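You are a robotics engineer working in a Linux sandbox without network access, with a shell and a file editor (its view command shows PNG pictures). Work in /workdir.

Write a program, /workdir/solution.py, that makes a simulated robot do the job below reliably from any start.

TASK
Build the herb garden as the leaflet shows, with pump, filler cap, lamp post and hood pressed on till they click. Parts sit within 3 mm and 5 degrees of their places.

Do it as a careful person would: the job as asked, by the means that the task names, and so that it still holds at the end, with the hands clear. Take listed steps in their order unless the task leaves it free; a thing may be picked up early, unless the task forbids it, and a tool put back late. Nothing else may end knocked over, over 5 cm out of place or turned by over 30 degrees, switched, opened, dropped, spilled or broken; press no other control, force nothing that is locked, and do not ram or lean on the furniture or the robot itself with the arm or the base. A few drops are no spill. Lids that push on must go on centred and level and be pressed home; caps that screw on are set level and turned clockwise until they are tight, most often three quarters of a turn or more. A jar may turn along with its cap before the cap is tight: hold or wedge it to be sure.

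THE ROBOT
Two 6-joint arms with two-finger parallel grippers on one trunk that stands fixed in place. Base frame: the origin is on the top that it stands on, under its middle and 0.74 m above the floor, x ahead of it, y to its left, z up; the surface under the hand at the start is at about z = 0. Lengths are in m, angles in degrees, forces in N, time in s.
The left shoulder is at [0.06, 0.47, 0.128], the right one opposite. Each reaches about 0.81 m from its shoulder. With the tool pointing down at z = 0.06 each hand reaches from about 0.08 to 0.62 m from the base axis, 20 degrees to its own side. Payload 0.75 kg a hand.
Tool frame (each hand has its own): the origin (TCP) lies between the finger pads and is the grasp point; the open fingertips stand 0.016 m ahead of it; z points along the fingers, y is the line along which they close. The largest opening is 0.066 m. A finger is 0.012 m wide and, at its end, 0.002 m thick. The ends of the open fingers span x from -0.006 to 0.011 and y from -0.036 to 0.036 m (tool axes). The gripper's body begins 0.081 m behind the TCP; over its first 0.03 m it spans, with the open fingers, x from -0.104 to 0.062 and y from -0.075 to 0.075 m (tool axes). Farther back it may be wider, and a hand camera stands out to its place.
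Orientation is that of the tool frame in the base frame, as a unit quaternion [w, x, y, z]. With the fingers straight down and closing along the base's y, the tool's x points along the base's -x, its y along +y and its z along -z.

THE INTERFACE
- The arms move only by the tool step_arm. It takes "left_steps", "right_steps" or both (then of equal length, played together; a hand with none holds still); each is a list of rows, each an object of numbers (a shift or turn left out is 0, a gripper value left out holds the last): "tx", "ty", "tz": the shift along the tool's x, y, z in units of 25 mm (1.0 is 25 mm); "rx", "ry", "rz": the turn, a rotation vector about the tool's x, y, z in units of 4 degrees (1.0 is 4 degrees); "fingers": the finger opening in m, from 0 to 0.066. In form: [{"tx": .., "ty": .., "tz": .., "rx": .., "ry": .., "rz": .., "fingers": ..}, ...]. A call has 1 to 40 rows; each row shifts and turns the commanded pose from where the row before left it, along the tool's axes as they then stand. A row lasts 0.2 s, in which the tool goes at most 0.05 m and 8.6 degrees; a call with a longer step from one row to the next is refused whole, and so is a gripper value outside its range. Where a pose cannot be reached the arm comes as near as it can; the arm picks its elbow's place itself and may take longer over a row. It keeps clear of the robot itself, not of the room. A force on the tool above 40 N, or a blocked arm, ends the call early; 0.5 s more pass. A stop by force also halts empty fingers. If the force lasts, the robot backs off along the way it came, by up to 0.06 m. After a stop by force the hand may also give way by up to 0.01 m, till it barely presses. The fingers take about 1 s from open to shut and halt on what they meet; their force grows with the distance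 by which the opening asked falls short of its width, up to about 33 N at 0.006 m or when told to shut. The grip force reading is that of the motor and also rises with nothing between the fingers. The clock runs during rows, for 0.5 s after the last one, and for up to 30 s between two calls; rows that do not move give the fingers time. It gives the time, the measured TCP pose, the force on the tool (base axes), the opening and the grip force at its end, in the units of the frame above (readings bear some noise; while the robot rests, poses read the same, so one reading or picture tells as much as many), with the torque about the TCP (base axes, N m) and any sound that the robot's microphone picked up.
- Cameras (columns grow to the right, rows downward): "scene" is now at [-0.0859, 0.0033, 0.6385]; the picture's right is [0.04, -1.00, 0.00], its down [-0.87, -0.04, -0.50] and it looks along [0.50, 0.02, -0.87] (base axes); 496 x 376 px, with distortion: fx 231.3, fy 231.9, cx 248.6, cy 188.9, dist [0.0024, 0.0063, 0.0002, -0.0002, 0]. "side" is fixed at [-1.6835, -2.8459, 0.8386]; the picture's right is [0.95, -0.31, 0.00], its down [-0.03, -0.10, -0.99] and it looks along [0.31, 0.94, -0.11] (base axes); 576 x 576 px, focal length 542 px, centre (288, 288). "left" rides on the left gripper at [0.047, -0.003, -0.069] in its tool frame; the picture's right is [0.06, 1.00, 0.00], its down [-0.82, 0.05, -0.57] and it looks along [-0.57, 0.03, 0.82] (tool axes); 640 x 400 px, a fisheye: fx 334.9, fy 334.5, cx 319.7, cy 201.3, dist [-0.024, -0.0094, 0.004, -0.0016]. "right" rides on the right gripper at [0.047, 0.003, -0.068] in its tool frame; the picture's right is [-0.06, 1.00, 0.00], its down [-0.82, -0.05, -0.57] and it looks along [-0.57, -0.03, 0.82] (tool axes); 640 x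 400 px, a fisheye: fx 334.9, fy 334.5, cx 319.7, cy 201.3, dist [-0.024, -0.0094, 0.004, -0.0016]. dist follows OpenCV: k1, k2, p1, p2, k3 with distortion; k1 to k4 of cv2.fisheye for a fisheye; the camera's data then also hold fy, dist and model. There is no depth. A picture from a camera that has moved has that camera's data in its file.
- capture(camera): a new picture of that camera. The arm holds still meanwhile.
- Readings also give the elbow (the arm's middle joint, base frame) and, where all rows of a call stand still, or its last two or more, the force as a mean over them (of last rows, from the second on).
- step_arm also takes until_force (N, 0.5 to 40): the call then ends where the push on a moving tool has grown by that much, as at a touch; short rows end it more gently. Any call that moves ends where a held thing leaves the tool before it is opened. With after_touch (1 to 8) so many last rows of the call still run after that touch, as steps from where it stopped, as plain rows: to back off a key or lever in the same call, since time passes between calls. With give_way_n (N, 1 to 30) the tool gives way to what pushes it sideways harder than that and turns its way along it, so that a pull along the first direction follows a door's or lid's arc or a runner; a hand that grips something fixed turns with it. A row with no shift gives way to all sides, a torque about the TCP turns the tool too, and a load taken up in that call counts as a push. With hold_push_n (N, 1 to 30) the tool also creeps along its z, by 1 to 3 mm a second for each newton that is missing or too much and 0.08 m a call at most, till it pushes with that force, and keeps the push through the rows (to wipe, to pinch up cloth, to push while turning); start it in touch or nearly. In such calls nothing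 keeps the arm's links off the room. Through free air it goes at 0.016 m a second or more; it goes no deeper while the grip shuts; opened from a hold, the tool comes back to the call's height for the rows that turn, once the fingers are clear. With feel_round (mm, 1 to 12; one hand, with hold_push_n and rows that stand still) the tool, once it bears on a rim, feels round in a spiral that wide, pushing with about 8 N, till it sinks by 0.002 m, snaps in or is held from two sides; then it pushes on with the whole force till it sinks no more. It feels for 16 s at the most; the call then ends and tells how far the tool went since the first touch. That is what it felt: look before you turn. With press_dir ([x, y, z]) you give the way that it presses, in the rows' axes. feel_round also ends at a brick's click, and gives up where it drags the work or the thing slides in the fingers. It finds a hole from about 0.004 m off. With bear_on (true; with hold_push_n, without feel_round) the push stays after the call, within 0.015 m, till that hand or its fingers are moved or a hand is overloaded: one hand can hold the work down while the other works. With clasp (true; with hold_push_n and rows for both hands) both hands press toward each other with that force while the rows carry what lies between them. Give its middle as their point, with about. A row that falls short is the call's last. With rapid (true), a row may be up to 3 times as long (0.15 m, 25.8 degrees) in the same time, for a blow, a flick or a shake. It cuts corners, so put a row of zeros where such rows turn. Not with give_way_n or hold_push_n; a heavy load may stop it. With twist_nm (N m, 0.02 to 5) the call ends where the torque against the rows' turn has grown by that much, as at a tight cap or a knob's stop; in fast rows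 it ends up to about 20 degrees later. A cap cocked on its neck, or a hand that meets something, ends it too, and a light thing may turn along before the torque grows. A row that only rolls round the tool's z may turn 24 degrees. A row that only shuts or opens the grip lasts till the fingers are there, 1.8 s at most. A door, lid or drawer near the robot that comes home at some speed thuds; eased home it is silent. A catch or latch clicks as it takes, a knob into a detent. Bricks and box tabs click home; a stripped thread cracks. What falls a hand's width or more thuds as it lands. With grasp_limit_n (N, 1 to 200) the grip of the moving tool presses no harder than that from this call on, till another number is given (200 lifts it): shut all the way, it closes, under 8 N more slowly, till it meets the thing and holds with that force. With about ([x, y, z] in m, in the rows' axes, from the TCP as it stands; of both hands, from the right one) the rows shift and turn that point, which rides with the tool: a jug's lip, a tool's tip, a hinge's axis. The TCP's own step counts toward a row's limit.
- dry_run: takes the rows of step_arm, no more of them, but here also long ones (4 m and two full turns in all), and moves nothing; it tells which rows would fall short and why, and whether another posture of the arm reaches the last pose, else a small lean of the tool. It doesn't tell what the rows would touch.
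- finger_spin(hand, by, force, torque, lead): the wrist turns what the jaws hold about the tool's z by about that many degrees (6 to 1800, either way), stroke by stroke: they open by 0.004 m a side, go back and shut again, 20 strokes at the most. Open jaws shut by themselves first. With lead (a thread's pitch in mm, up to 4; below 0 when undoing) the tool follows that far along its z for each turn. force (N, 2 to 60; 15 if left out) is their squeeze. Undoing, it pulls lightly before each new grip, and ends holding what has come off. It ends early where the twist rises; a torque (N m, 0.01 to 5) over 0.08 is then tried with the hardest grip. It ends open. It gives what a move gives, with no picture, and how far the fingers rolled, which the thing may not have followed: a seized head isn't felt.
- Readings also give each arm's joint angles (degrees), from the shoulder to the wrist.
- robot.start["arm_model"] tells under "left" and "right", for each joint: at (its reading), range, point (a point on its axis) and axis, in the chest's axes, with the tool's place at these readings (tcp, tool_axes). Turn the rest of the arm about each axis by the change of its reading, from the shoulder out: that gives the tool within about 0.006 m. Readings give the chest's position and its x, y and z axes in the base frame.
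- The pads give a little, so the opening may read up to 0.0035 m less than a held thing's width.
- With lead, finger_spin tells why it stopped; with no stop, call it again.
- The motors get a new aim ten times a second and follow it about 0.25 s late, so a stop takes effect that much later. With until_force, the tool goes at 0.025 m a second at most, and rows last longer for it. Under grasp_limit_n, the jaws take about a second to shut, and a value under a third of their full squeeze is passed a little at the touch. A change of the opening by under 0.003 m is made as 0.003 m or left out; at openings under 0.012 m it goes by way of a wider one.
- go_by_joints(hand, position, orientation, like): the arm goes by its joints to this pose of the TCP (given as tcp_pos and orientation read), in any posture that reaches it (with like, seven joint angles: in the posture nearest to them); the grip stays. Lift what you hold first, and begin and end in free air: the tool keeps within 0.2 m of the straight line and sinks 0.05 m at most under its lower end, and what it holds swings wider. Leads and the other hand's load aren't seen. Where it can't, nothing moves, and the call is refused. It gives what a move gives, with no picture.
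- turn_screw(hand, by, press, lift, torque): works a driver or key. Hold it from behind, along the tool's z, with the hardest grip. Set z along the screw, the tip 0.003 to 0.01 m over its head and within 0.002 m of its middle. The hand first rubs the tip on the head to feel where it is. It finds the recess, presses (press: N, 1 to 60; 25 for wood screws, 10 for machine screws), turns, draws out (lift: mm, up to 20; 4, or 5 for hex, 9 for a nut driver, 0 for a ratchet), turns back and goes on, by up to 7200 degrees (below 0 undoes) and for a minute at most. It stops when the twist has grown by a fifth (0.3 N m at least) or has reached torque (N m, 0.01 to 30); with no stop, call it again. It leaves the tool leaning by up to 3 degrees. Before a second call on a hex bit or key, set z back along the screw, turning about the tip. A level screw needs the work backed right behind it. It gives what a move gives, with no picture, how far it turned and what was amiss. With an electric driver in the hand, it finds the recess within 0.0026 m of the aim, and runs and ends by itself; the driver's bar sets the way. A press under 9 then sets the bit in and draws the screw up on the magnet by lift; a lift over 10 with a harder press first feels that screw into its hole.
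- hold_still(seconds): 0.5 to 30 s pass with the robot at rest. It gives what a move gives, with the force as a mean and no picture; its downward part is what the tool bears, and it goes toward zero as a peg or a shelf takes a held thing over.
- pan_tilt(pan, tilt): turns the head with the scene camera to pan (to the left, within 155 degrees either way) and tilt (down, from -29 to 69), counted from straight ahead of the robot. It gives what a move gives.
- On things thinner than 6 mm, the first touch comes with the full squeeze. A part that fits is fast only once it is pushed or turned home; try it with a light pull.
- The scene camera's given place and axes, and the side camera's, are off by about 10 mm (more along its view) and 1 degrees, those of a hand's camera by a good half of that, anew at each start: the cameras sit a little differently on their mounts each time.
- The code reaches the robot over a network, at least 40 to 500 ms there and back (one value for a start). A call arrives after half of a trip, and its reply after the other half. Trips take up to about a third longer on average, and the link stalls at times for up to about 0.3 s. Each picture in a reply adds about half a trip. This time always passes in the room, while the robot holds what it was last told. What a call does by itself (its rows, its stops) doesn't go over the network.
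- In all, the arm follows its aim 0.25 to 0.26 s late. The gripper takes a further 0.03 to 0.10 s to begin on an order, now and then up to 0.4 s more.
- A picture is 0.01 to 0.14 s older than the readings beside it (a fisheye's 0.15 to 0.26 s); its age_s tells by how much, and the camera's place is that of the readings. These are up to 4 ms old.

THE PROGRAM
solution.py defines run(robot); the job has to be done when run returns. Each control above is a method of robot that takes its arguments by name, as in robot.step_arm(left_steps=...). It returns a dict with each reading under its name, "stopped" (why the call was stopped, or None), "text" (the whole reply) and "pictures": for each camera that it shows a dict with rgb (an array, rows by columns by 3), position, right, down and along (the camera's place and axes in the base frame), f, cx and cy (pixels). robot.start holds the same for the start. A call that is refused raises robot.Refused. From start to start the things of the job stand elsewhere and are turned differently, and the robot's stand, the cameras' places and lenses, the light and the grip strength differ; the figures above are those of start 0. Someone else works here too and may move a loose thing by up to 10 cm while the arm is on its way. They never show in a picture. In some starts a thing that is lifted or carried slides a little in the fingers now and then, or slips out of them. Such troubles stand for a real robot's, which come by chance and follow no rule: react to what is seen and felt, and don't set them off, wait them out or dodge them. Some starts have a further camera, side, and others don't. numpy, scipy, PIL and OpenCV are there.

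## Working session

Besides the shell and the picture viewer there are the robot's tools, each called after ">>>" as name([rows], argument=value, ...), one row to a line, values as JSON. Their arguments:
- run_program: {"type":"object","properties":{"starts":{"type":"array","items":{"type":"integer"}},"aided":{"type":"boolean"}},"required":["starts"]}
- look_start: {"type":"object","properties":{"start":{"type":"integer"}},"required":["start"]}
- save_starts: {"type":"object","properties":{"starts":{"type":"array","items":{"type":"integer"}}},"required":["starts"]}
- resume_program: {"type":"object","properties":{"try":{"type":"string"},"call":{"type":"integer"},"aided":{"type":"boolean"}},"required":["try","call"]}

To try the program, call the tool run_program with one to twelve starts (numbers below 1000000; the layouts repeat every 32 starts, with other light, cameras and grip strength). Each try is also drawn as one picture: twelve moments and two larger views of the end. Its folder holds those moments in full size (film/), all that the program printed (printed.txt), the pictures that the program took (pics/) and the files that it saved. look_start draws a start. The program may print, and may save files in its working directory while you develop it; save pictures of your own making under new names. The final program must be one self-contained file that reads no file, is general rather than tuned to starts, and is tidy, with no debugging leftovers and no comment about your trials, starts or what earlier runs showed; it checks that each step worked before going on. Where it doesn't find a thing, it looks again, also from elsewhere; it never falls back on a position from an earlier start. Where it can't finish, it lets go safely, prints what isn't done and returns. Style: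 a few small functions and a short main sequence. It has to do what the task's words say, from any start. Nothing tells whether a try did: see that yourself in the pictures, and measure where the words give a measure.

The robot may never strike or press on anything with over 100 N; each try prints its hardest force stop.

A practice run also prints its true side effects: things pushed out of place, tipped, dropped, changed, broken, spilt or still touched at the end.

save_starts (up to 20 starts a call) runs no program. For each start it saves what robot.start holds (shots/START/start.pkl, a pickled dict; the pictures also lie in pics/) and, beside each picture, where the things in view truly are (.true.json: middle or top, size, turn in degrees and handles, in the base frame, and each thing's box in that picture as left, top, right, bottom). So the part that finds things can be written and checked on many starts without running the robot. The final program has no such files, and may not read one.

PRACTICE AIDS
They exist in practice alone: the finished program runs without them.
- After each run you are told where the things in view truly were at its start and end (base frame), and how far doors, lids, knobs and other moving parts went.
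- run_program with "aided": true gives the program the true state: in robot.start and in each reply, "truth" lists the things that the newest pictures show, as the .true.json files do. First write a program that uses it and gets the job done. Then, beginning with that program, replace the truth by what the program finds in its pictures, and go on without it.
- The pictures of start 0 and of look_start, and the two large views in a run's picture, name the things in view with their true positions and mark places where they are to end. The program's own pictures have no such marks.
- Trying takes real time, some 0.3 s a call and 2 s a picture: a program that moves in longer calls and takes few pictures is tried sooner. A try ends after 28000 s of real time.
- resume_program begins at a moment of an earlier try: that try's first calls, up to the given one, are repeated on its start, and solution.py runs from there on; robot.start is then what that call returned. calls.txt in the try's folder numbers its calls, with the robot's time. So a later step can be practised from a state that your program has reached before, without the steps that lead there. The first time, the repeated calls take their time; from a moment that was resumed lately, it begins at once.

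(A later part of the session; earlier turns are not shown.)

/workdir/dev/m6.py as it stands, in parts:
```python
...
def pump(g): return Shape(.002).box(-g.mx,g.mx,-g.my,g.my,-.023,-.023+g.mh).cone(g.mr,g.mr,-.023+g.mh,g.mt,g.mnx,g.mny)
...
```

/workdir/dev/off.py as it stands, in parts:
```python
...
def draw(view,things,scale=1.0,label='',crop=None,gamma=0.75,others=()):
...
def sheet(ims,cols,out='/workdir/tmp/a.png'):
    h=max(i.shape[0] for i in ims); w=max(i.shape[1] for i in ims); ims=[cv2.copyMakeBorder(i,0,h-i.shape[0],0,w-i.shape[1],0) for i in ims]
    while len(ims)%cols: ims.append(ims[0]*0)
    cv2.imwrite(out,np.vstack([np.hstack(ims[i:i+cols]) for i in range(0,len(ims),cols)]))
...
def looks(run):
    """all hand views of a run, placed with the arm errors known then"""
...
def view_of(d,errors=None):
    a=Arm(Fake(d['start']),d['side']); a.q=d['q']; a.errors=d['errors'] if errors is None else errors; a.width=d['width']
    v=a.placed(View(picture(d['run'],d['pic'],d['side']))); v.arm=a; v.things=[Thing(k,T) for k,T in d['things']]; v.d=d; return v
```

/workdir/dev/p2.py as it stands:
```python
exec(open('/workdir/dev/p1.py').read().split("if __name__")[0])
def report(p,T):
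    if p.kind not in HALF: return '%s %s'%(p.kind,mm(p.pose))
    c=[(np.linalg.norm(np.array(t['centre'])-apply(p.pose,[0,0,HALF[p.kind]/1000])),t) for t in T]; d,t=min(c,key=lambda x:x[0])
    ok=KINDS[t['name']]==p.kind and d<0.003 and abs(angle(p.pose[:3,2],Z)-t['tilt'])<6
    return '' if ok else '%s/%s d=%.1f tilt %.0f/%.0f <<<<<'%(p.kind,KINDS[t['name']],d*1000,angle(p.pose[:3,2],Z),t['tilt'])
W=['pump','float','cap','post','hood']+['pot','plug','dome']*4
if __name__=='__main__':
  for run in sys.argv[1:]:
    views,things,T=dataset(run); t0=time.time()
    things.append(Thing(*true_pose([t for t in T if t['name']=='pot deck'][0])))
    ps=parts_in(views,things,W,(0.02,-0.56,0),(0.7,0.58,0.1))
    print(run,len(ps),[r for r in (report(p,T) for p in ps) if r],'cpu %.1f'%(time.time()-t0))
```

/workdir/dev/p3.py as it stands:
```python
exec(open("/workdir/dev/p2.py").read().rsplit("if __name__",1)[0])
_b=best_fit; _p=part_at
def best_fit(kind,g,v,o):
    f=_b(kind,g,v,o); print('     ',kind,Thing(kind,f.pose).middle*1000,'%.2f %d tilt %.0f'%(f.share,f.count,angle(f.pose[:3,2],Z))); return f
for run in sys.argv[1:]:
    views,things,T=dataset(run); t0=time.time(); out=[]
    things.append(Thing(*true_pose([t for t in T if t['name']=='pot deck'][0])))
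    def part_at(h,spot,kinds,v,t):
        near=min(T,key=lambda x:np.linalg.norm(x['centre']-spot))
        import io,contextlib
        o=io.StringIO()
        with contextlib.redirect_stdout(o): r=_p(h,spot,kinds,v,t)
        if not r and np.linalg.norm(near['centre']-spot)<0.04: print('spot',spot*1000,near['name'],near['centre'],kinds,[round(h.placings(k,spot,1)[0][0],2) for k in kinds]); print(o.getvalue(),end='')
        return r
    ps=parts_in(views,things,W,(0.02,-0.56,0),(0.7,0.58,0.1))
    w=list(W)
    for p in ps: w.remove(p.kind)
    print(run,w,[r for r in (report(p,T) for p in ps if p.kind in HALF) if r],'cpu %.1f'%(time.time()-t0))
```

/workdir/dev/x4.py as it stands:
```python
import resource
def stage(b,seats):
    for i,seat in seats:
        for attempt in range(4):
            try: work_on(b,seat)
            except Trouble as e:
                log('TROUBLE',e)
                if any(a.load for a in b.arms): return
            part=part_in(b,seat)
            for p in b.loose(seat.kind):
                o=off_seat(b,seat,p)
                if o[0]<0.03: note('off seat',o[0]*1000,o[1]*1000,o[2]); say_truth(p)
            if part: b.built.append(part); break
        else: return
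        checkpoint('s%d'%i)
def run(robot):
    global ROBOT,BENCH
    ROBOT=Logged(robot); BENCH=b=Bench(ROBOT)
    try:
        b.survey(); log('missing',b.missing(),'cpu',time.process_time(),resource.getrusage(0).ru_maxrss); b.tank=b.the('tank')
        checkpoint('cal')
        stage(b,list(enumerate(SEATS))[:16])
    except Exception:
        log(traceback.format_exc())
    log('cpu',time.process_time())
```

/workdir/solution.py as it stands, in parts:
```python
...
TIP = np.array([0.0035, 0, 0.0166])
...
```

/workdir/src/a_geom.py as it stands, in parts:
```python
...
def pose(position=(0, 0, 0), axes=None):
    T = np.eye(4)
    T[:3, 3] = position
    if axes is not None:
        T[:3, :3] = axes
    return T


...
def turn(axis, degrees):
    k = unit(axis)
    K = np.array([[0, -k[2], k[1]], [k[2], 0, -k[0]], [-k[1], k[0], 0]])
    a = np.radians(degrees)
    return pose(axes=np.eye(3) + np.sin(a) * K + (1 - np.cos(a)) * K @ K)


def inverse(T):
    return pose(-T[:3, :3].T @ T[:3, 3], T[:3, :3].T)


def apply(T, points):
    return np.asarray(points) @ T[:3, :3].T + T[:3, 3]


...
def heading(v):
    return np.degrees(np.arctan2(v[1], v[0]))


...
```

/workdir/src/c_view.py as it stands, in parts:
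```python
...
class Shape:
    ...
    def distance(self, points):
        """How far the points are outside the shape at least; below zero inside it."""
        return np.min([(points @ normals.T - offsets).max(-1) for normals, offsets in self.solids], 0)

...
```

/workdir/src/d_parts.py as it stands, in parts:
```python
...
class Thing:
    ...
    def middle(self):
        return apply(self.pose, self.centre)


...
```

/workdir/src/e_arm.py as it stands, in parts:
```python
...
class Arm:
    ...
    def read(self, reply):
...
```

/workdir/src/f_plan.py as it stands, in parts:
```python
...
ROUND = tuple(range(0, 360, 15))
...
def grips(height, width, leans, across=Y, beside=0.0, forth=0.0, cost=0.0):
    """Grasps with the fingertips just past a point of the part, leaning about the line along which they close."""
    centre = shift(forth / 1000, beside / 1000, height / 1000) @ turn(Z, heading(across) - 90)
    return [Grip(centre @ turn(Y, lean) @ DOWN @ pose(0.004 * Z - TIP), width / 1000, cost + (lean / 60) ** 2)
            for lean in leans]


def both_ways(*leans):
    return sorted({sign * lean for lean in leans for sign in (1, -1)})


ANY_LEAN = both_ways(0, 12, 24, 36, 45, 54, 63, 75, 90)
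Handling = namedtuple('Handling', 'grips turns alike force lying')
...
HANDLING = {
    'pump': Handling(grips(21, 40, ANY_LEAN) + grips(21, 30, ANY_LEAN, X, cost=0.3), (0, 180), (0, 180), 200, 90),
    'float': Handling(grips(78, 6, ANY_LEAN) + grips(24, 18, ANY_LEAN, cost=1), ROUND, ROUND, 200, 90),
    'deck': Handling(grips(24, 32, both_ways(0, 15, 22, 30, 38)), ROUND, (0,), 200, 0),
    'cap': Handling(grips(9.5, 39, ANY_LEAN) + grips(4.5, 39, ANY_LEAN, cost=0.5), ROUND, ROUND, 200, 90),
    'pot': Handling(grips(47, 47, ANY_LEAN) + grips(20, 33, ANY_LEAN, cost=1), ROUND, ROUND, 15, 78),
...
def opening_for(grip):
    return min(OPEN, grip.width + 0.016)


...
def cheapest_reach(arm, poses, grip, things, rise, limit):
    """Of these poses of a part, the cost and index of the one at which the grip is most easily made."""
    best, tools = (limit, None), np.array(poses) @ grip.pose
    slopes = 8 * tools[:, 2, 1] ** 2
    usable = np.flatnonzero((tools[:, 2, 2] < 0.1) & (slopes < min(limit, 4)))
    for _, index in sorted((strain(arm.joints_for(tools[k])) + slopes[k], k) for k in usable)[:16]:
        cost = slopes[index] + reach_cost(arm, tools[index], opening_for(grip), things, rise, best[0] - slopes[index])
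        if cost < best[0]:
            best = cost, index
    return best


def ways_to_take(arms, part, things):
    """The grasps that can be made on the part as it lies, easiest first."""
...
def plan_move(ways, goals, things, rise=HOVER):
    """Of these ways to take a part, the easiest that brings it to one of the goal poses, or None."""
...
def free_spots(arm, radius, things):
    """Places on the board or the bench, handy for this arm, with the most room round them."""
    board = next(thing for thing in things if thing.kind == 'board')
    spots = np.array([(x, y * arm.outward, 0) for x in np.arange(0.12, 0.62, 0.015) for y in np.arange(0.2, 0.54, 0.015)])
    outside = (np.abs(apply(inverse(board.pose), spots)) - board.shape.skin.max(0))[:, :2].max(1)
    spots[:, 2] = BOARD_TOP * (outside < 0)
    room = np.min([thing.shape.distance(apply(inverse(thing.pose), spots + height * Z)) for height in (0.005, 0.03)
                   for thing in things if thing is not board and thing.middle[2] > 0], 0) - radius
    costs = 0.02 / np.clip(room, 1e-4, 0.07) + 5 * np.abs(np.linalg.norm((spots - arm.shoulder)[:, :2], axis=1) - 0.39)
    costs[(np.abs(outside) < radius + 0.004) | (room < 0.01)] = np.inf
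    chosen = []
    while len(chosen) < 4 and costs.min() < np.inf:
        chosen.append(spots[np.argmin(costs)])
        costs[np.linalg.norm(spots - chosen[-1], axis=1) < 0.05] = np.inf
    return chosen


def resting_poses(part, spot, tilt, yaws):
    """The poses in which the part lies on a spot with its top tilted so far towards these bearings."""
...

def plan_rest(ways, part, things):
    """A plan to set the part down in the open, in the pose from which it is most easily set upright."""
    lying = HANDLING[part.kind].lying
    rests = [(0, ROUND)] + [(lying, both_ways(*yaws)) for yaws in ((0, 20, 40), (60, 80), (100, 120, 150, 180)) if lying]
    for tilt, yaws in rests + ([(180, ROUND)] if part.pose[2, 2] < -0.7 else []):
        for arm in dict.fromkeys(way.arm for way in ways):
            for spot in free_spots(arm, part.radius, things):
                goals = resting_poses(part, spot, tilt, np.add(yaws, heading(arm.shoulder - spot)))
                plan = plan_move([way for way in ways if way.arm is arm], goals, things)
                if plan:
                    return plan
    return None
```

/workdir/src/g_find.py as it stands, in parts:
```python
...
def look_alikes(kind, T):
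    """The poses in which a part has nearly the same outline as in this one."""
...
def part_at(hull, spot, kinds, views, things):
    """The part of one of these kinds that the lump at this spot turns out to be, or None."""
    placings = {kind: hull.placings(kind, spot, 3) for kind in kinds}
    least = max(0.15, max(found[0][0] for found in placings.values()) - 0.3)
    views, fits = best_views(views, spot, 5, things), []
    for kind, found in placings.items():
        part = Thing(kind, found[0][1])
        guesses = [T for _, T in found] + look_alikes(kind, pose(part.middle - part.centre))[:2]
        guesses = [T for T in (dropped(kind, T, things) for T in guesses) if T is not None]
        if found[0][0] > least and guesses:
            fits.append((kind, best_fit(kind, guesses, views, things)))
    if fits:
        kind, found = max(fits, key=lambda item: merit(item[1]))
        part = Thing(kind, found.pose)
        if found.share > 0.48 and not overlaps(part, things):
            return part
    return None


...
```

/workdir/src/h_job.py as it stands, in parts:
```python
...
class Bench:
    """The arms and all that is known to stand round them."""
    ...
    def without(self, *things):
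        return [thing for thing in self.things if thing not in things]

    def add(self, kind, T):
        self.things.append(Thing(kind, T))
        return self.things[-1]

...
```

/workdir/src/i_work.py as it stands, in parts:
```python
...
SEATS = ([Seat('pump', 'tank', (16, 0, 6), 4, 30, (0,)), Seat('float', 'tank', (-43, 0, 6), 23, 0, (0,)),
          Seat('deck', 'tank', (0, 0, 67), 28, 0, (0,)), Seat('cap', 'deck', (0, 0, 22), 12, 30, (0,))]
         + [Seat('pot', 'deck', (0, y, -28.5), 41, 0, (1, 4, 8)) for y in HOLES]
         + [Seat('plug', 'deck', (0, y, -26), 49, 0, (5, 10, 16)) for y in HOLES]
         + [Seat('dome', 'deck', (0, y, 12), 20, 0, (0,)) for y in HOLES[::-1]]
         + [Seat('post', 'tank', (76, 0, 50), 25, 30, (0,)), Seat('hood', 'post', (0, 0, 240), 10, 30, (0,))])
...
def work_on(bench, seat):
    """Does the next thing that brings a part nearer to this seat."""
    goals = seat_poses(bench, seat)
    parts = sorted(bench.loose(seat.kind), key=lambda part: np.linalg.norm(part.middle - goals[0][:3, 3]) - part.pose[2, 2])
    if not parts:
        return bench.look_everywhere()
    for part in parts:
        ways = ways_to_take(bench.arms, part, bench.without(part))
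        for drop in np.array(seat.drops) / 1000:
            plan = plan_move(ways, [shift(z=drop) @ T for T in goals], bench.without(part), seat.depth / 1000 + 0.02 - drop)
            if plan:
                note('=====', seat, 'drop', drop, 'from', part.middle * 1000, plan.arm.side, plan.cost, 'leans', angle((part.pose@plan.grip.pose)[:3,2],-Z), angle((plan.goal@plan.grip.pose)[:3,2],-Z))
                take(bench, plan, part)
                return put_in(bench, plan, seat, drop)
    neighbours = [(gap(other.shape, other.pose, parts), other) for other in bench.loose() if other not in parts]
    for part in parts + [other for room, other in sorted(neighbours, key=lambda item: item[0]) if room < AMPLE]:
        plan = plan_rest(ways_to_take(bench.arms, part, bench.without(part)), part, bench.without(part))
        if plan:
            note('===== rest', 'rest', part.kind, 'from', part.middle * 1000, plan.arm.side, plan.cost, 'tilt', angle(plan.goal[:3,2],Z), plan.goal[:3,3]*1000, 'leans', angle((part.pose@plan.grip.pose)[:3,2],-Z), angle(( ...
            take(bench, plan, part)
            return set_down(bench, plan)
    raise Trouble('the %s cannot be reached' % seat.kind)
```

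```bash
cd /workdir; python - <<'EOF'
s=open('src/f_plan.py').read()
s=s.replace("width / 1000, cost + (lean / 60) ** 2)\n            for lean in leans]","width / 1000, cost) for lean in leans]")
s=s.replace("ANY_LEAN = both_ways(0, 12, 24, 36, 45, 54, 63, 75, 90)","ANY_LEAN = both_ways(0, 12, 24, 36, 45, 54, 63, 75, 90, 105, 120, 135, 150, 165) + [180]")
s=s.replace("grip.width + 0.016","grip.width + 0.012")
s=s.replace("""    slopes = 8 * tools[:, 2, 1] ** 2
    usable = np.flatnonzero((tools[:, 2, 2] < 0.1) & (slopes < min(limit, 4)))""","""    slopes = 8 * tools[:, 2, 1] ** 2 + 1.5 * (1 + tools[:, 2, 2])
    usable = np.flatnonzero((tools[:, 2, 2] < -0.2) & (slopes < min(limit, 5)))""")
s=s.replace("Handling(grips(21, 40, ANY_LEAN) + grips(21, 30, ANY_LEAN, X, cost=0.3), (0, 180), (0, 180), 200, 90),","Handling(grips(21, 40, ANY_LEAN) + grips(12, 40, ANY_LEAN, cost=0.5) + grips(19, 30, ANY_LEAN, X, cost=0.3),\n                     (0, 180), (0, 180), 200, 90),")
open('src/f_plan.py','w').write(s)
EOF
sed -i 's/(0.02,-0.56,0),(0.7,0.58,0.1)/LOW,HIGH/' dev/p3.py
(python dev/p5.py 009_start4 009_start28 > tmp/o1 2>&1 &  python dev/p3.py 009_start21 >tmp/o2 2>&1; wait); cat tmp/o2 tmp/o1 | grep -v "^float\|^deck\|^p.* leans [0-9.]* 0.0 .*[0-3]\..s" | cut -c1-130
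```

```text
spot [388. 476.  32.] water pump [0.392, 0.48, 0.023] ['pot', 'plug', 'pump'] [np.float32(0.75), np.float32(0.75), np.float32(0.84
      pot [390.18 482.85  19.94] 0.18 585 tilt 174
      plug [397.25 486.12  23.23] 0.23 523 tilt 78
      pump [396.07 478.34  16.19] 0.23 759 tilt 95
spot [284. 444.  52.] net pot [0.287, 0.456, 0.019] ['pump'] [np.float32(0.33)]
      pump [283.65 448.58  20.04] 0.25 424 tilt 170
spot [308. 240.  80.] net pot [0.305, 0.234, 0.042] ['pump'] [np.float32(0.23)]
spot [412. 488.  20.] water pump [0.392, 0.48, 0.023] ['pump'] [np.float32(0.26)]
      pump [407.67 486.77  16.33] 0.15 760 tilt 115
spot [388. 236.  80.] net pot [0.39, 0.234, 0.042] ['pump'] [np.float32(0.22)]
spot [216. 320.  80.] net pot [0.217, 0.321, 0.042] ['pump'] [np.float32(0.19)]
009_start21 ['pump'] [] cpu 38.0
pump   rest pump from [444. 249.  31.] left 3.0 tilt 90.0 [472. 510.  15.] leans 29.0 30.0 0.5s
pump   rest pump from [450. 515.  15.] left 2.0 tilt 90.0 [469. 502.  15.] leans 15.0 15.0 0.3s
pump   rest pump from [450. 515.  15.] left 1.0 tilt 90.0 [469. 502.  15.] leans 15.0 15.0 0.3s
pump   rest pump from [450. 515.  15.] left 1.0 tilt 90.0 [469. 502.  15.] leans 15.0 15.0 0.3s
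cap   drop 0.0 from [460. 326.  23.] left 2.0 leans 1.0 0.0 1.4s
pot   drop 0.001 from [197. 199.  41.] left 4.0 leans 23.0 24.0 3.6s
pot   drop 0.001 from [321. 219.  42.] left 3.0 leans 12.0 12.0 3.3s
plug   drop 0.01 from [393. 244.  45.] left 2.0 leans 23.0 24.0 1.1s
plug   drop 0.005 from [219. 409.  46.] left 4.0 leans 12.0 12.0 1.1s
pump   rest pump from [319. 452.  18.] left 1.0 tilt 90.0 [471. 375.  31.] leans 23.0 15.0 0.3s
cap   rest cap from [549. 339.   5.] left 7.0 tilt 90.0 [556. 448.  19.] leans 27.0 60.0 1.7s
cap   drop 0.0 from [555. 455.  19.] left 3.0 leans 27.0 63.0 0.4s
pot   drop 0.001 from [316. 212.  42.] left 4.0 leans 23.0 24.0 1.9s
pot   drop 0.001 from [397. 208.  42.] left 3.0 leans 11.0 12.0 1.6s
pot   rest pot from [221. 519.  24.] left 5.0 tilt 78.0 [325. 228.  31.] leans 45.0 57.0 1.1s
pot   drop 0.001 from [300. 230.  36.] left 5.0 leans 54.0 24.0 1.7s
plug   drop 0.01 from [453. 270.  45.] left 2.0 leans 24.0 24.0 1.3s
plug   drop 0.005 from [335. 316.  44.] left 4.0 leans 12.0 12.0 1.9s
plug   drop 0.01 from [453. 463.  13.] left 4.0 leans 10.0 75.0 0.7s
```

```bash
cd /workdir; python - <<'EOF'
s=open('src/g_find.py').read()
s=s.replace("""        guesses = [T for _, T in found] + look_alikes(kind, pose(part.middle - part.centre))[:2]
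""","""        upright = pose(part.middle - part.centre)
        level = [upright @ turn(Z, yaw) for yaw in range(0, 180, 20)] if kind == 'pump' else look_alikes(kind, upright)
        guesses = [T for _, T in found] + level
""")
open('src/g_find.py','w').write(s)
s=open('src/f_plan.py').read()
s=s.replace("""    room = np.min([thing.shape.distance(apply(inverse(thing.pose), spots + height * Z)) for height in (0.005, 0.03)
                   for thing in things if thing is not board and thing.middle[2] > 0], 0) - radius
""","""    room = np.min([thing.shape.distance(apply(inverse(thing.pose), spots + height * Z)) - radius - hand
                   for height, hand in ((0.005, 0), (0.03, 0), (0.2, 0.07))
                   for thing in things if thing is not board and thing.middle[2] > 0], 0)
""").replace("(room < 0.01)]","(room < 0.008)]").replace("len(chosen) < 4","len(chosen) < 5")
a=s.index('def plan_rest')
s=s[:a]+'''def plans_to_rest(ways, part, things, tilt, yaws):
    """Plans that set the part down in the open, tilted so far towards these bearings from the shoulder's."""
    for arm in dict.fromkeys(way.arm for way in ways):
        for spot in free_spots(arm, part.radius, things):
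            goals = resting_poses(part, spot, tilt, np.add(yaws, heading(arm.shoulder - spot)))
            plan = plan_move([way for way in ways if way.arm is arm], goals, things)
            if plan:
                yield plan


def plan_upright(arms, part, things):
    return next(plans_to_rest(ways_to_take(arms, part, things), part, things, 0, ROUND), None)


def plan_rest(arms, part, things):
    """A plan to stand the part up in the open, else to lay it so that this can be done next, else to get it out."""
    upright, lying = plan_upright(arms, part, things), HANDLING[part.kind].lying
    if upright or not lying:
        return upright
    ways, others = ways_to_take(arms, part, things), []
    for yaws in ((-20, -40), (20, 40), (-60, -80), (60, 80), both_ways(100, 120, 150, 180)):
        for plan in plans_to_rest(ways, part, things, lying, yaws):
            if plan_upright([plan.arm], Thing(part.kind, plan.goal), things):
                return plan
            others.append(plan)
    others += plans_to_rest(ways, part, things, 180, ROUND) if part.pose[2, 2] < -0.7 else []
    return next((plan for plan in others if np.linalg.norm((plan.goal - part.pose)[:3, 3]) > 0.05), None)
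'''
open('src/f_plan.py','w').write(s)
s=open('src/i_work.py').read()
s=s.replace("plan_rest(ways_to_take(bench.arms, part, bench.without(part)), part, bench.without(part))","plan_rest(bench.arms, part, bench.without(part))")
open('src/i_work.py','w').write(s)
EOF
rm tmp/things_009_start21.pkl
(python dev/p5.py 009_start4 009_start28 > tmp/o1 2>&1 &  python dev/p5.py 009_start21 009_start8 >tmp/o2 2>&1; wait); cat tmp/o2 tmp/o1 | grep -v "^float\|^deck\|^p[ol].*drop" | cut -c1-130
dev/build.sh dev/head.py dev/aid.py dev/x4.py
```

```text
pump   drop 0.0 from [391. 481.  23.] left 1.0 leans 1.0 0.0 0.3s
cap   drop 0.0 from [358. 372.  23.] left 2.0 leans 2.0 0.0 1.2s
pump   rest pump from [482. 201.  32.] left 1.0 tilt 90.0 [483. 455.  15.] leans 1.0 0.0 0.6s
pump   rest pump from [465. 470.  16.] left 7.0 tilt 0.0 [465. 470.   1.] leans 36.0 54.0 0.6s
pump   drop 0.0 from [465. 470.  24.] left 1.0 leans 0.0 0.0 0.2s
cap   drop 0.0 from [493. 281.  23.] left 2.0 leans 2.0 0.0 0.9s
pump   rest pump from [444. 249.  31.] left 3.0 tilt 90.0 [468. 455.  15.] leans 29.0 30.0 1.1s
pump   rest pump from [450. 470.  15.] left 7.0 tilt 0.0 [540. 470.   1.] leans 36.0 54.0 0.9s
pump   drop 0.0 from [540. 470.  24.] left 2.0 leans 24.0 24.0 0.2s
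cap   drop 0.0 from [460. 326.  23.] left 2.0 leans 1.0 0.0 1.0s
pump   rest pump from [319. 452.  18.] left 1.0 tilt 90.0 [572. 424.  15.] leans 23.0 15.0 1.0s
pump   rest pump from [555. 440.  16.] left 3.0 tilt 0.0 [555. 440.   1.] leans 45.0 45.0 0.7s
pump   drop 0.0 from [555. 440.  24.] left 1.0 leans 0.0 0.0 0.2s
cap   rest cap from [549. 339.   5.] left 7.0 tilt 90.0 [440. 355.  35.] leans 27.0 60.0 4.6s
cap   drop 0.0 from [435. 350.  35.] left 3.0 leans 15.0 75.0 0.6s
pot   rest pot from [221. 519.  24.] left 7.0 tilt 78.0 [251. 283.  31.] leans 45.0 59.0 2.2s
1680 solution.py
```

>>> run_program(starts=[4,21], aided=true)

```text
start 4: the program ran to its end; ended at 213 s after 78 calls; force stops 0; side effects: hg pump is still touched; picture: runs/012_start4/film.png
truly, at the start (base frame, m): level float middle [0.411, 0.299, 0.06], turned -90.0 degrees; pot deck middle [0.44, -0.001, 0.033], turned -90.0 degrees; net pot middle [0.197, 0.199, 0.042], turned 111.0 degrees; seed plug middle [0.22, 0.409, 0.045], turned 48.0 degrees; seedling dome middle [0.223, -0.211, 0.036], turned -90.0 degrees; net pot middle [0.236, 0.299, 0.042], turned -90.0 degrees; seed plug middle [0.393, 0.244, 0.045], turned -70.0 degrees; seedling dome middle [0.305, -0.211, 0.036], turned -90.0 degrees; net pot middle [0.321, 0.219, 0.042], turned -90.0 degrees; seed plug middle [0.379, 0.418, 0.045], turned 8.0 degrees; seedling dome middle [0.387, -0.211, 0.036], turned -90.0 degrees; net pot middle [0.321, 0.299, 0.042], turned -90.0 degrees; seed plug middle [0.496, 0.415, 0.045], turned -163.0 degrees; seedling dome middle [0.469, -0.211, 0.036], turned -90.0 degrees; water pump middle [0.445, 0.248, 0.031], turned -60.0 degrees; filler cap middle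 [0.461, 0.325, 0.023], turned -61.0 degrees
truly, at the end (base frame, m): level float middle [0.411, 0.299, 0.06], turned -90.0 degrees; pot deck middle [0.44, -0.001, 0.033], turned -90.0 degrees; net pot middle [0.197, 0.199, 0.042], turned 111.0 degrees; seed plug middle [0.22, 0.409, 0.045], turned 48.0 degrees; seedling dome middle [0.223, -0.211, 0.036], turned -90.0 degrees; net pot middle [0.236, 0.299, 0.042], turned -90.0 degrees; seed plug middle [0.393, 0.244, 0.045], turned -70.0 degrees; seedling dome middle [0.305, -0.211, 0.036], turned -90.0 degrees; net pot middle [0.321, 0.219, 0.042], turned -90.0 degrees; seed plug middle [0.379, 0.418, 0.045], turned 8.0 degrees; seedling dome middle [0.387, -0.211, 0.036], turned -90.0 degrees; net pot middle [0.321, 0.299, 0.042], turned -90.0 degrees; seed plug middle [0.496, 0.415, 0.045], turned -163.0 degrees; seedling dome middle [0.469, -0.211, 0.036], turned -90.0 degrees; water pump middle [0.445, 0.249, 0.07], turned -59.0 degrees; filler cap middle [0.461, 0.325, 0.023], turned -61.0 degrees

start 21: the program ran to its end; ended at 718 s after 372 calls; force stops 0; side effects: hg plug0 is still touched; picture: runs/012_start21/film.png
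truly, at the start (base frame, m): level float middle [0.411, 0.299, 0.06], turned -90.0 degrees; pot deck middle [0.44, -0.001, 0.033], turned -90.0 degrees; net pot middle [0.287, 0.456, 0.019], turned 2.0 degrees; seed plug middle [0.473, 0.315, 0.045], turned 9.0 degrees; seedling dome middle [0.223, -0.211, 0.036], turned -90.0 degrees; net pot middle [0.217, 0.321, 0.042], turned -104.0 degrees; seed plug middle [0.47, 0.255, 0.045], turned 174.0 degrees; seedling dome middle [0.305, -0.211, 0.036], turned -90.0 degrees; net pot middle [0.305, 0.234, 0.042], turned -2.0 degrees; seed plug middle [0.476, 0.425, 0.045], turned 16.0 degrees; seedling dome middle [0.387, -0.211, 0.036], turned -90.0 degrees; net pot middle [0.39, 0.234, 0.042], turned 145.0 degrees; seed plug middle [0.473, 0.197, 0.045], turned -175.0 degrees; seedling dome middle [0.484, -0.221, 0.036], turned 6.0 degrees; water pump middle [0.392, 0.48, 0.023], turned -8.0 degrees; filler cap middle [0.359, 0.371, 0.023], turned -143.0 degrees
truly, at the end (base frame, m): pot deck middle [0.255, 0.0, 0.1], turned -90.0 degrees; net pot middle [0.256, 0.118, 0.081], turned 108.0 degrees; seed plug middle [0.254, -0.056, 0.145], turned 87.0 degrees; seedling dome middle [0.223, -0.211, 0.036], turned -90.0 degrees; net pot middle [0.255, 0.056, 0.081], turned 166.0 degrees; seed plug middle [0.255, -0.055, 0.087], turned 96.0 degrees; seedling dome middle [0.305, -0.211, 0.036], turned -90.0 degrees; net pot middle [0.254, -0.119, 0.081], turned 81.0 degrees; seed plug middle [0.476, 0.425, 0.045], turned 16.0 degrees; seedling dome middle [0.387, -0.211, 0.036], turned -90.0 degrees; net pot middle [0.255, -0.055, 0.081], turned -148.0 degrees; seed plug middle [0.255, -0.12, 0.088], turned 56.0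 degrees; seedling dome middle [0.484, -0.221, 0.036], turned 6.0 degrees; filler cap middle [0.255, 0.0, 0.113], turned 47.0 degrees; lamp post middle [0.346, -0.276, 0.03], turned 90.0 degrees; lamp hood middle [0.34, -0.432, 0.028], turned -143.0 degrees
```

```bash
cd /workdir; grep -v "lower\|above" runs/012_start4/log.txt | cut -c1-200 | head -70
```

```text
  69  162.4 missing [] cpu 41.398123003 287352
  69  162.4 CHECKPOINT cal
  69  162.4 ===== rest rest pump from [444.01 239.71  32.1 ] left 3.37 tilt 90.0 [467.62 484.78  15.5 ] leans 29.34 30.0
  72  201.7 see pump 0.79 92 [-0.71 -0.33 -0.16]
  77  210.5 gripped 39.0 40.0 [-0.05  0.46 -0.42]
  78  212.9 TROUBLE no free way for the left arm
  78  212.9 cpu 47.482536209
```

```bash
cd /workdir
grep -v "lower\|above" runs/012_start21/log.txt | sed 's/Seat(kind=//; s/, depth.*drops=([0-9, ]*))//' | cut -c1-170 | head -150
```

```text
  69  143.5 missing [] cpu 37.217362008 287152
  69  143.5 CHECKPOINT cal
  69  143.5 ===== 'pump', base='tank', place=(16, 0, 6) drop 0.0 from [386.57 475.25  23.14] left 0.84 leans 1.37 0.0
  72  173.5 see pump 0.59 160 [-0.25 -0.42  0.38]
  76  179.8 gripped 38.9 40.0 [ 0.03 -0.12 -0.59]
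  79  188.6 load pump 0.48 123 [-0.23 -0.11 -1.14 -0.13 -0.64  0.99]
  79  188.6 base tank 0.72 245 [ 0.07  0.28  0.39 -0.01  0.01  0.08]
  81  190.8 load pump 0.44 122 [-0.35  0.    3.58  0.76  7.27  0.39]
  81  190.8 base tank 0.67 190 [ 0.27 -0.12 -0.11  0.   -0.09 -0.01]
  86  198.2 press 6.0 [ 0.61  0.53 -1.09] [1.2 0.2 6.8] None 0
  87  199.3 press 12.0 [ 0.75  0.52 -1.71] [ 1.6 -3.5 16.7] None 0
  88  200.5 press 18.0 [ 0.54  0.44 -1.79] [ 1.3 -2.9 20. ] None 0
  89  201.7    >> step_arm {} heard: snap
  89  201.7 press 24.0 [-0.36  0.23 -3.51] [ 0.7 -4.2 21.7] None 1
  93  206.2 see pump 0.63 160 [-1.47  0.03 -0.52]
  93  206.2 off seat 1.47 -0.52 2.86
  93  206.2    truth  pump rel tank [25.49  4.04 28.72] foot 5.999999999999998 yaw -89.0 tilt 0 belief-truth [-11.    -4.19  -0.22]
  93  206.2 CHECKPOINT s0
  93  206.2 ===== 'float', base='tank', place=(-43, 0, 6) drop 0.0 from [403.62 293.55  60.32] left 0.91 leans 0.08 0.08
  96  216.6 see float 0.9 124 [-0.17  0.45  0.23]
 100  222.8 gripped 4.6 6.0 [-0.06  0.7  -0.39]
 103  230.5 load float 0.91 87 [ 0.26  0.17 -0.46  0.04 -0.69 -0.42]
 103  230.5 base tank 0.92 362 [-0.03  0.08 -0.15  0.01 -0.09  0.01]
 105  232.4 load float 0.87 89 [-0.43 -0.16 -0.03 -0.13  0.51 -0.59]
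 105  232.4 base tank 0.91 350 [ 0.02  0.17 -0.06  0.05 -0.02  0.01]
 113  244.7 see float 0.86 105 [ 0.56 -0.08  0.1 ]
 113  244.7 off seat 0.57 0.1 0.29
 113  244.7    truth  float rel tank [-31.5    3.79  49.93] foot 5.999999999999998 yaw -64.0 tilt 0 belief-truth [-11.1   -3.46   0.02]
 113  244.7 CHECKPOINT s1
 113  244.7 ===== 'deck', base='tank', place=(0, 0, 67) drop 0.0 from [429.44  -7.61  32.6 ] right 0.92 leans 15.01 15.19
 117  256.8 see deck 0.85 171 [-0.22 -0.29 -0.6 ]
 122  264.4 gripped 31.2 32.0 [ 0.55 -0.52  0.37]
 125  270.9 load deck 0.64 118 [ 1.29  0.26  2.62  2.09 -1.58  1.1 ]
 125  270.9 base tank 0.0 0 [0. 0. 0. 0. 0. 0.]
 129  275.1 load deck 0.75 115 [-0.01 -0.36  0.5  -1.44  2.17  1.72]
 129  275.1 base tank 0.0 0 [0. 0. 0. 0. 0. 0.]
 138  288.3 see deck 0.88 169 [0.16 0.49 0.58]
 138  288.3 off seat 0.51 0.58 0.19
 138  288.3    truth  deck rel tank [10.5   3.79 83.93] foot 67.0 yaw -90.0 tilt 0 belief-truth [-10.61  -3.39   0.65]
 138  288.3 CHECKPOINT s2
 138  288.3 ===== 'cap', base='deck', place=(0, 0, 22) drop 0.0 from [352.3  366.02  22.92] left 1.98 leans 1.94 0.27
 142  298.6 see cap 0.96 113 [-0.41 -0.03  1.18]
 146  304.9 gripped 37.9 39.0 [-0.79  0.18 -0.4 ]
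 149  314.6 load cap 0.77 84 [-0.02  0.17  0.39  0.38  0.05  0.24]
 149  314.6 base deck 0.74 117 [-0.21 -0.55 -0.43  0.01 -0.02 -0.08]
 151  316.5 load cap 0.88 84 [-0.07 -0.01  0.15  0.01 -0.29  0.01]
 151  316.5 base deck 0.81 102 [ 0.21  0.05  0.24 -0.05 -0.   -0.02]
 157  324.4    >> step_arm {} heard: snap
 157  324.4 press 6.0 [0.18 0.08 0.43] [ 2.2 -1.6  7.2] None 1
 161  328.9 see cap 0.91 113 [0.09 0.15 1.45]
 161  328.9 off seat 0.17 1.45 0.82
 161  328.9    truth  cap rel tank [10.48  4.34 97.12] foot 90.0 yaw 47.0 tilt 0 belief-truth [-10.58  -3.77   0.91]
 161  328.9 CHECKPOINT s3
 161  328.9 ===== 'pot', base='deck', place=(0, -118, -28.5) drop 0.0 from [297.48 229.19  41.35] left 3.96 leans 22.7 23.9
 164  335.6 see pot 0.46 147 [0.28 0.99 0.7 ]
 168  342.3 gripped 45.1 47.0 [-0.52 -0.81 -0.43]
 171  351.3 load pot 0.5 141 [-0.12  0.16  0.98  1.02 -3.4   2.79]
 171  351.3 base deck 0.88 58 [-0.77 -0.22 -0.42  0.04  0.02  0.04]
 173  353.4 load pot 0.39 141 [ 0.04 -0.04 -0.12 -0.1   0.12 -0.2 ]
 173  353.4 base deck 0.84 55 [ 0.45 -0.03  0.29 -0.02  0.   -0.06]
 182  366.3 see pot 0.52 122 [-0.03  0.31  0.45]
 182  366.3 off seat 0.32 0.45 1.24
 182  366.3    truth  pot rel tank [  10.82 -112.42   65.26] foot 39.0 yaw 79.0 tilt 0 belief-truth [-12.02  -4.77  -0.59]
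 182  366.3 CHECKPOINT s4
 182  366.3 ===== 'pot', base='deck', place=(0, -56, -28.5) drop 0.0 from [381.98 228.62  42.07] left 2.77 leans 11.37 11.87
 185  374.5 see pot 0.03 144 [ 0.81 -0.97 -0.33]
 198  397.9 TROUBLE the pot was not where it had been
 198  397.9 ===== 'pot', base='deck', place=(0, -56, -28.5) drop 0.0 from [210.18 317.25  41.03] left 2.84 leans 10.86 11.87
 201  406.3 see pot 0.41 145 [0.68 0.66 1.24]
 214  427.1 TROUBLE the pot was not where it had been
 214  427.1 ===== 'pot', base='deck', place=(0, -56, -28.5) drop 0.0 from [360.82 300.89  41.76] left 2.77 leans 10.12 11.87
 217  435.5 see pot 0.48 148 [-0.05  0.41  0.84]
 222  443.4 gripped 43.9 47.0 [ 0.69 -0.16 -0.32]
 225  450.9 load pot 0.33 139 [-0.38  0.73  3.46  1.77 -0.15 -0.75]
 225  450.9 base deck 0.86 57 [-0.04  0.21 -0.22  0.01 -0.   -0.05]
 229  455.3 load pot 0.32 135 [ 1.77 -0.29 -1.76  2.1  -1.66 -0.72]
 229  455.3 base deck 0.84 77 [-0.05  0.09 -0.05 -0.01 -0.   -0.12]
 243  474.1 see pot 0.47 105 [ 0.71 -0.75 -0.28]
 243  474.1 off seat 1.03 -0.28 0.95
 243  474.1    truth  pot rel tank [ 10.9  -51.73  65.53] foot 39.0 yaw -148.0 tilt 0 belief-truth [-10.94  -4.52  -1.41]
 243  474.1 CHECKPOINT s5
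 243  474.1 ===== 'pot', base='deck', place=(0, 56, -28.5) drop 0.0 from [210.64 317.96  41.61] left 2.65 leans 1.06 0.26
 246  482.8 see pot 0.67 120 [-0.32 -0.23  0.33]
 251  490.6 gripped 45.1 47.0 [-0.94  0.52 -1.68]
 254  497.4 load pot 0.33 128 [-0.3  -0.13 -0.91  1.95  3.91 -2.69]
 254  497.4 base deck 0.85 99 [-0.06  0.8   0.11 -0.04 -0.    0.07]
 256  499.6 load pot 0.34 127 [ 0.33 -0.13 -2.32  2.75  5.82 -0.94]
 256  499.6 base deck 0.79 98 [-0.27 -0.14  0.17 -0.04 -0.   -0.06]
 266  513.5 see pot 0.45 110 [-0.36 -0.2  -0.63]
 266  513.5 off seat 0.41 -0.63 2.1
 266  513.5    truth  pot rel tank [10.22 60.7  65.24] foot 39.0 yaw 166.0 tilt 0 belief-truth [-9.96 -4.32 -1.19]
 266  513.5 CHECKPOINT s6
 266  513.5 ===== 'pot', base='deck', place=(0, 118, -28.5) drop 0.0 from [282.44 451.42  19.58] left 6.39 leans 15.11 62.79
 269  520.8 see pot 0.49 160 [-1.12 -0.23  0.08]
 276  531.0 gripped 43.7 47.0 [-0.24 -0.15 -0.51]
 279  539.6 load pot 0.5 123 [ 4.58 -0.68 -4.68 -2.13 -8.05  2.03]
 279  539.6 base deck 0.9 134 [-0.7  -0.46 -0.51  0.03  0.01  0.08]
 283  544.6 load pot 0.5 119 [-6.42 -0.05  6.85 -2.76  4.77 -5.1 ]
 283  544.6 base deck 0.81 127 [ 0.16 -0.06  0.26 -0.02  0.01 -0.04]
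 292  558.4 see pot 0.5 122 [1.09 0.95 1.29]
 292  558.4 off seat 1.44 1.29 2.56
 292  558.4    truth  pot rel tank [ 11.79 123.19  65.51] foot 39.0 yaw 108.0 tilt 0 belief-truth [-9.39 -3.68  0.6 ]
 292  558.4 CHECKPOINT s7
 292  558.4 ===== 'plug', base='deck', place=(0, -118, -26) drop 0.01 from [465.42 190.71  44.74] left 1.96 leans 24.29 23.94
 295  568.6 see plug 0.62 116 [-1.07 -0.25  1.  ]
 301  577.9 gripped 28.1 28.4 [-0.98  1.81 -2.84]
 304  586.9 load plug 0.63 84 [-1.62  0.01  0.78  0.88  2.27 -0.49]
 304  586.9 base deck 0.91 43 [ 0.68 -0.4  -0.01  0.01  0.    0.06]
 307  590.4 load plug 0.58 85 [-1.72  0.35  0.58  0.14  3.31 -0.94]
 307  590.4 base deck 0.89 44 [ 0.32 -0.09  0.37 -0.02  0.   -0.16]
 315  603.1 see plug 0.62 68 [-0.13 -1.72  1.12]
 315  603.1 off seat 1.73 1.12 0.11
 315  603.1    truth  plug rel tank [   9.8  -114.29   72.14] foot 43.0 yaw 56.0 tilt 0 belief-truth [-11.54  -4.85  -0.64]
 315  603.1 CHECKPOINT s8
 315  603.1 ===== 'plug', base='deck', place=(0, -56, -26) drop 0.01 from [463.29 248.91  45.12] left 4.26 leans 12.73 12.13
 318  610.9 see plug 0.76 112 [-0.37  0.73  1.13]
 322  617.8 gripped 27.6 28.4 [-0.37 -0.12 -1.83]
 325  624.4 load plug 0.44 87 [-1.07  0.13  0.49  0.48  3.86  0.1 ]
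 325  624.4 base deck 0.99 89 [-0.26  0.41 -0.23 -0.01  0.01  0.13]
 329  628.9 load plug 0.37 87 [-0.04 -0.02  0.04  0.22  0.45  0.88]
 329  628.9 base deck 0.96 77 [-0.09 -0.27  0.41 -0.    0.   -0.  ]
 341  645.7 see plug 0.41 68 [-1.14  1.77  0.7 ]
 355  676.1 off seat 3.15 1.42 1.8
 355  676.1    truth  plug rel tank [  9.16 -49.41  71.96] foot 43.0 yaw 94.0 tilt 0 belief-truth [-11.52  -3.34  -0.04]
 355  676.1 ===== 'plug', base='deck', place=(0, -56, -26) drop 0.01 from [467.19 309.09  44.44] left 4.24 leans 11.9 12.13
 359  690.4 see plug 0.86 111 [-1.26 -0.82  2.04]
 364  698.5 gripped 27.6 28.4 [-0.2  -0.2   1.05]
 368  712.3 load plug 0.51 88 [-1.8   0.26  0.91 -0.02  7.68 -2.9 ]
 368  712.3 base deck 0.98 95 [ 0.49  0.44 -0.37 -0.01  0.    0.02]
 372  717.5 load plug 0.41 81 [ 0.03 -0.37 -6.44 -3.    5.66 -2.29]
 372  717.5 base deck 0.96 77 [-0.2   0.16 -0.28 -0.02  0.01  0.04]
 372  717.5 TROUBLE out of reach
 372  717.5 cpu 78.307876821
```

```bash
cd /workdir; cat > dev/show.py <<'EOF'
# usage: show.py run cols scale crop n1 n2 ...   (overlay of the load / nearest part as believed before the look)
exec(open('/workdir/dev/off.py').read())
L=looks(sys.argv[1]); ims=[]; crop=int(sys.argv[4])
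for n in sys.argv[5:]:
    d=L[int(n)]; v=view_of(d); ts=[t for t in v.things if t.kind not in('leaflet','board')]
    ts.sort(key=lambda t:np.linalg.norm(t.middle-apply(v.arm.tool,TIP)))
    ims.append(draw(v,ts[:1] if crop else ts,float(sys.argv[3]),n,crop=crop or None,gamma=0.5,others=ts))
sheet(ims,int(sys.argv[2]))
EOF
python dev/show.py 012_start21 4 1 360 164 201 171 173 225 229 256 283 325 329 341 372
```

```text
(no output)
```

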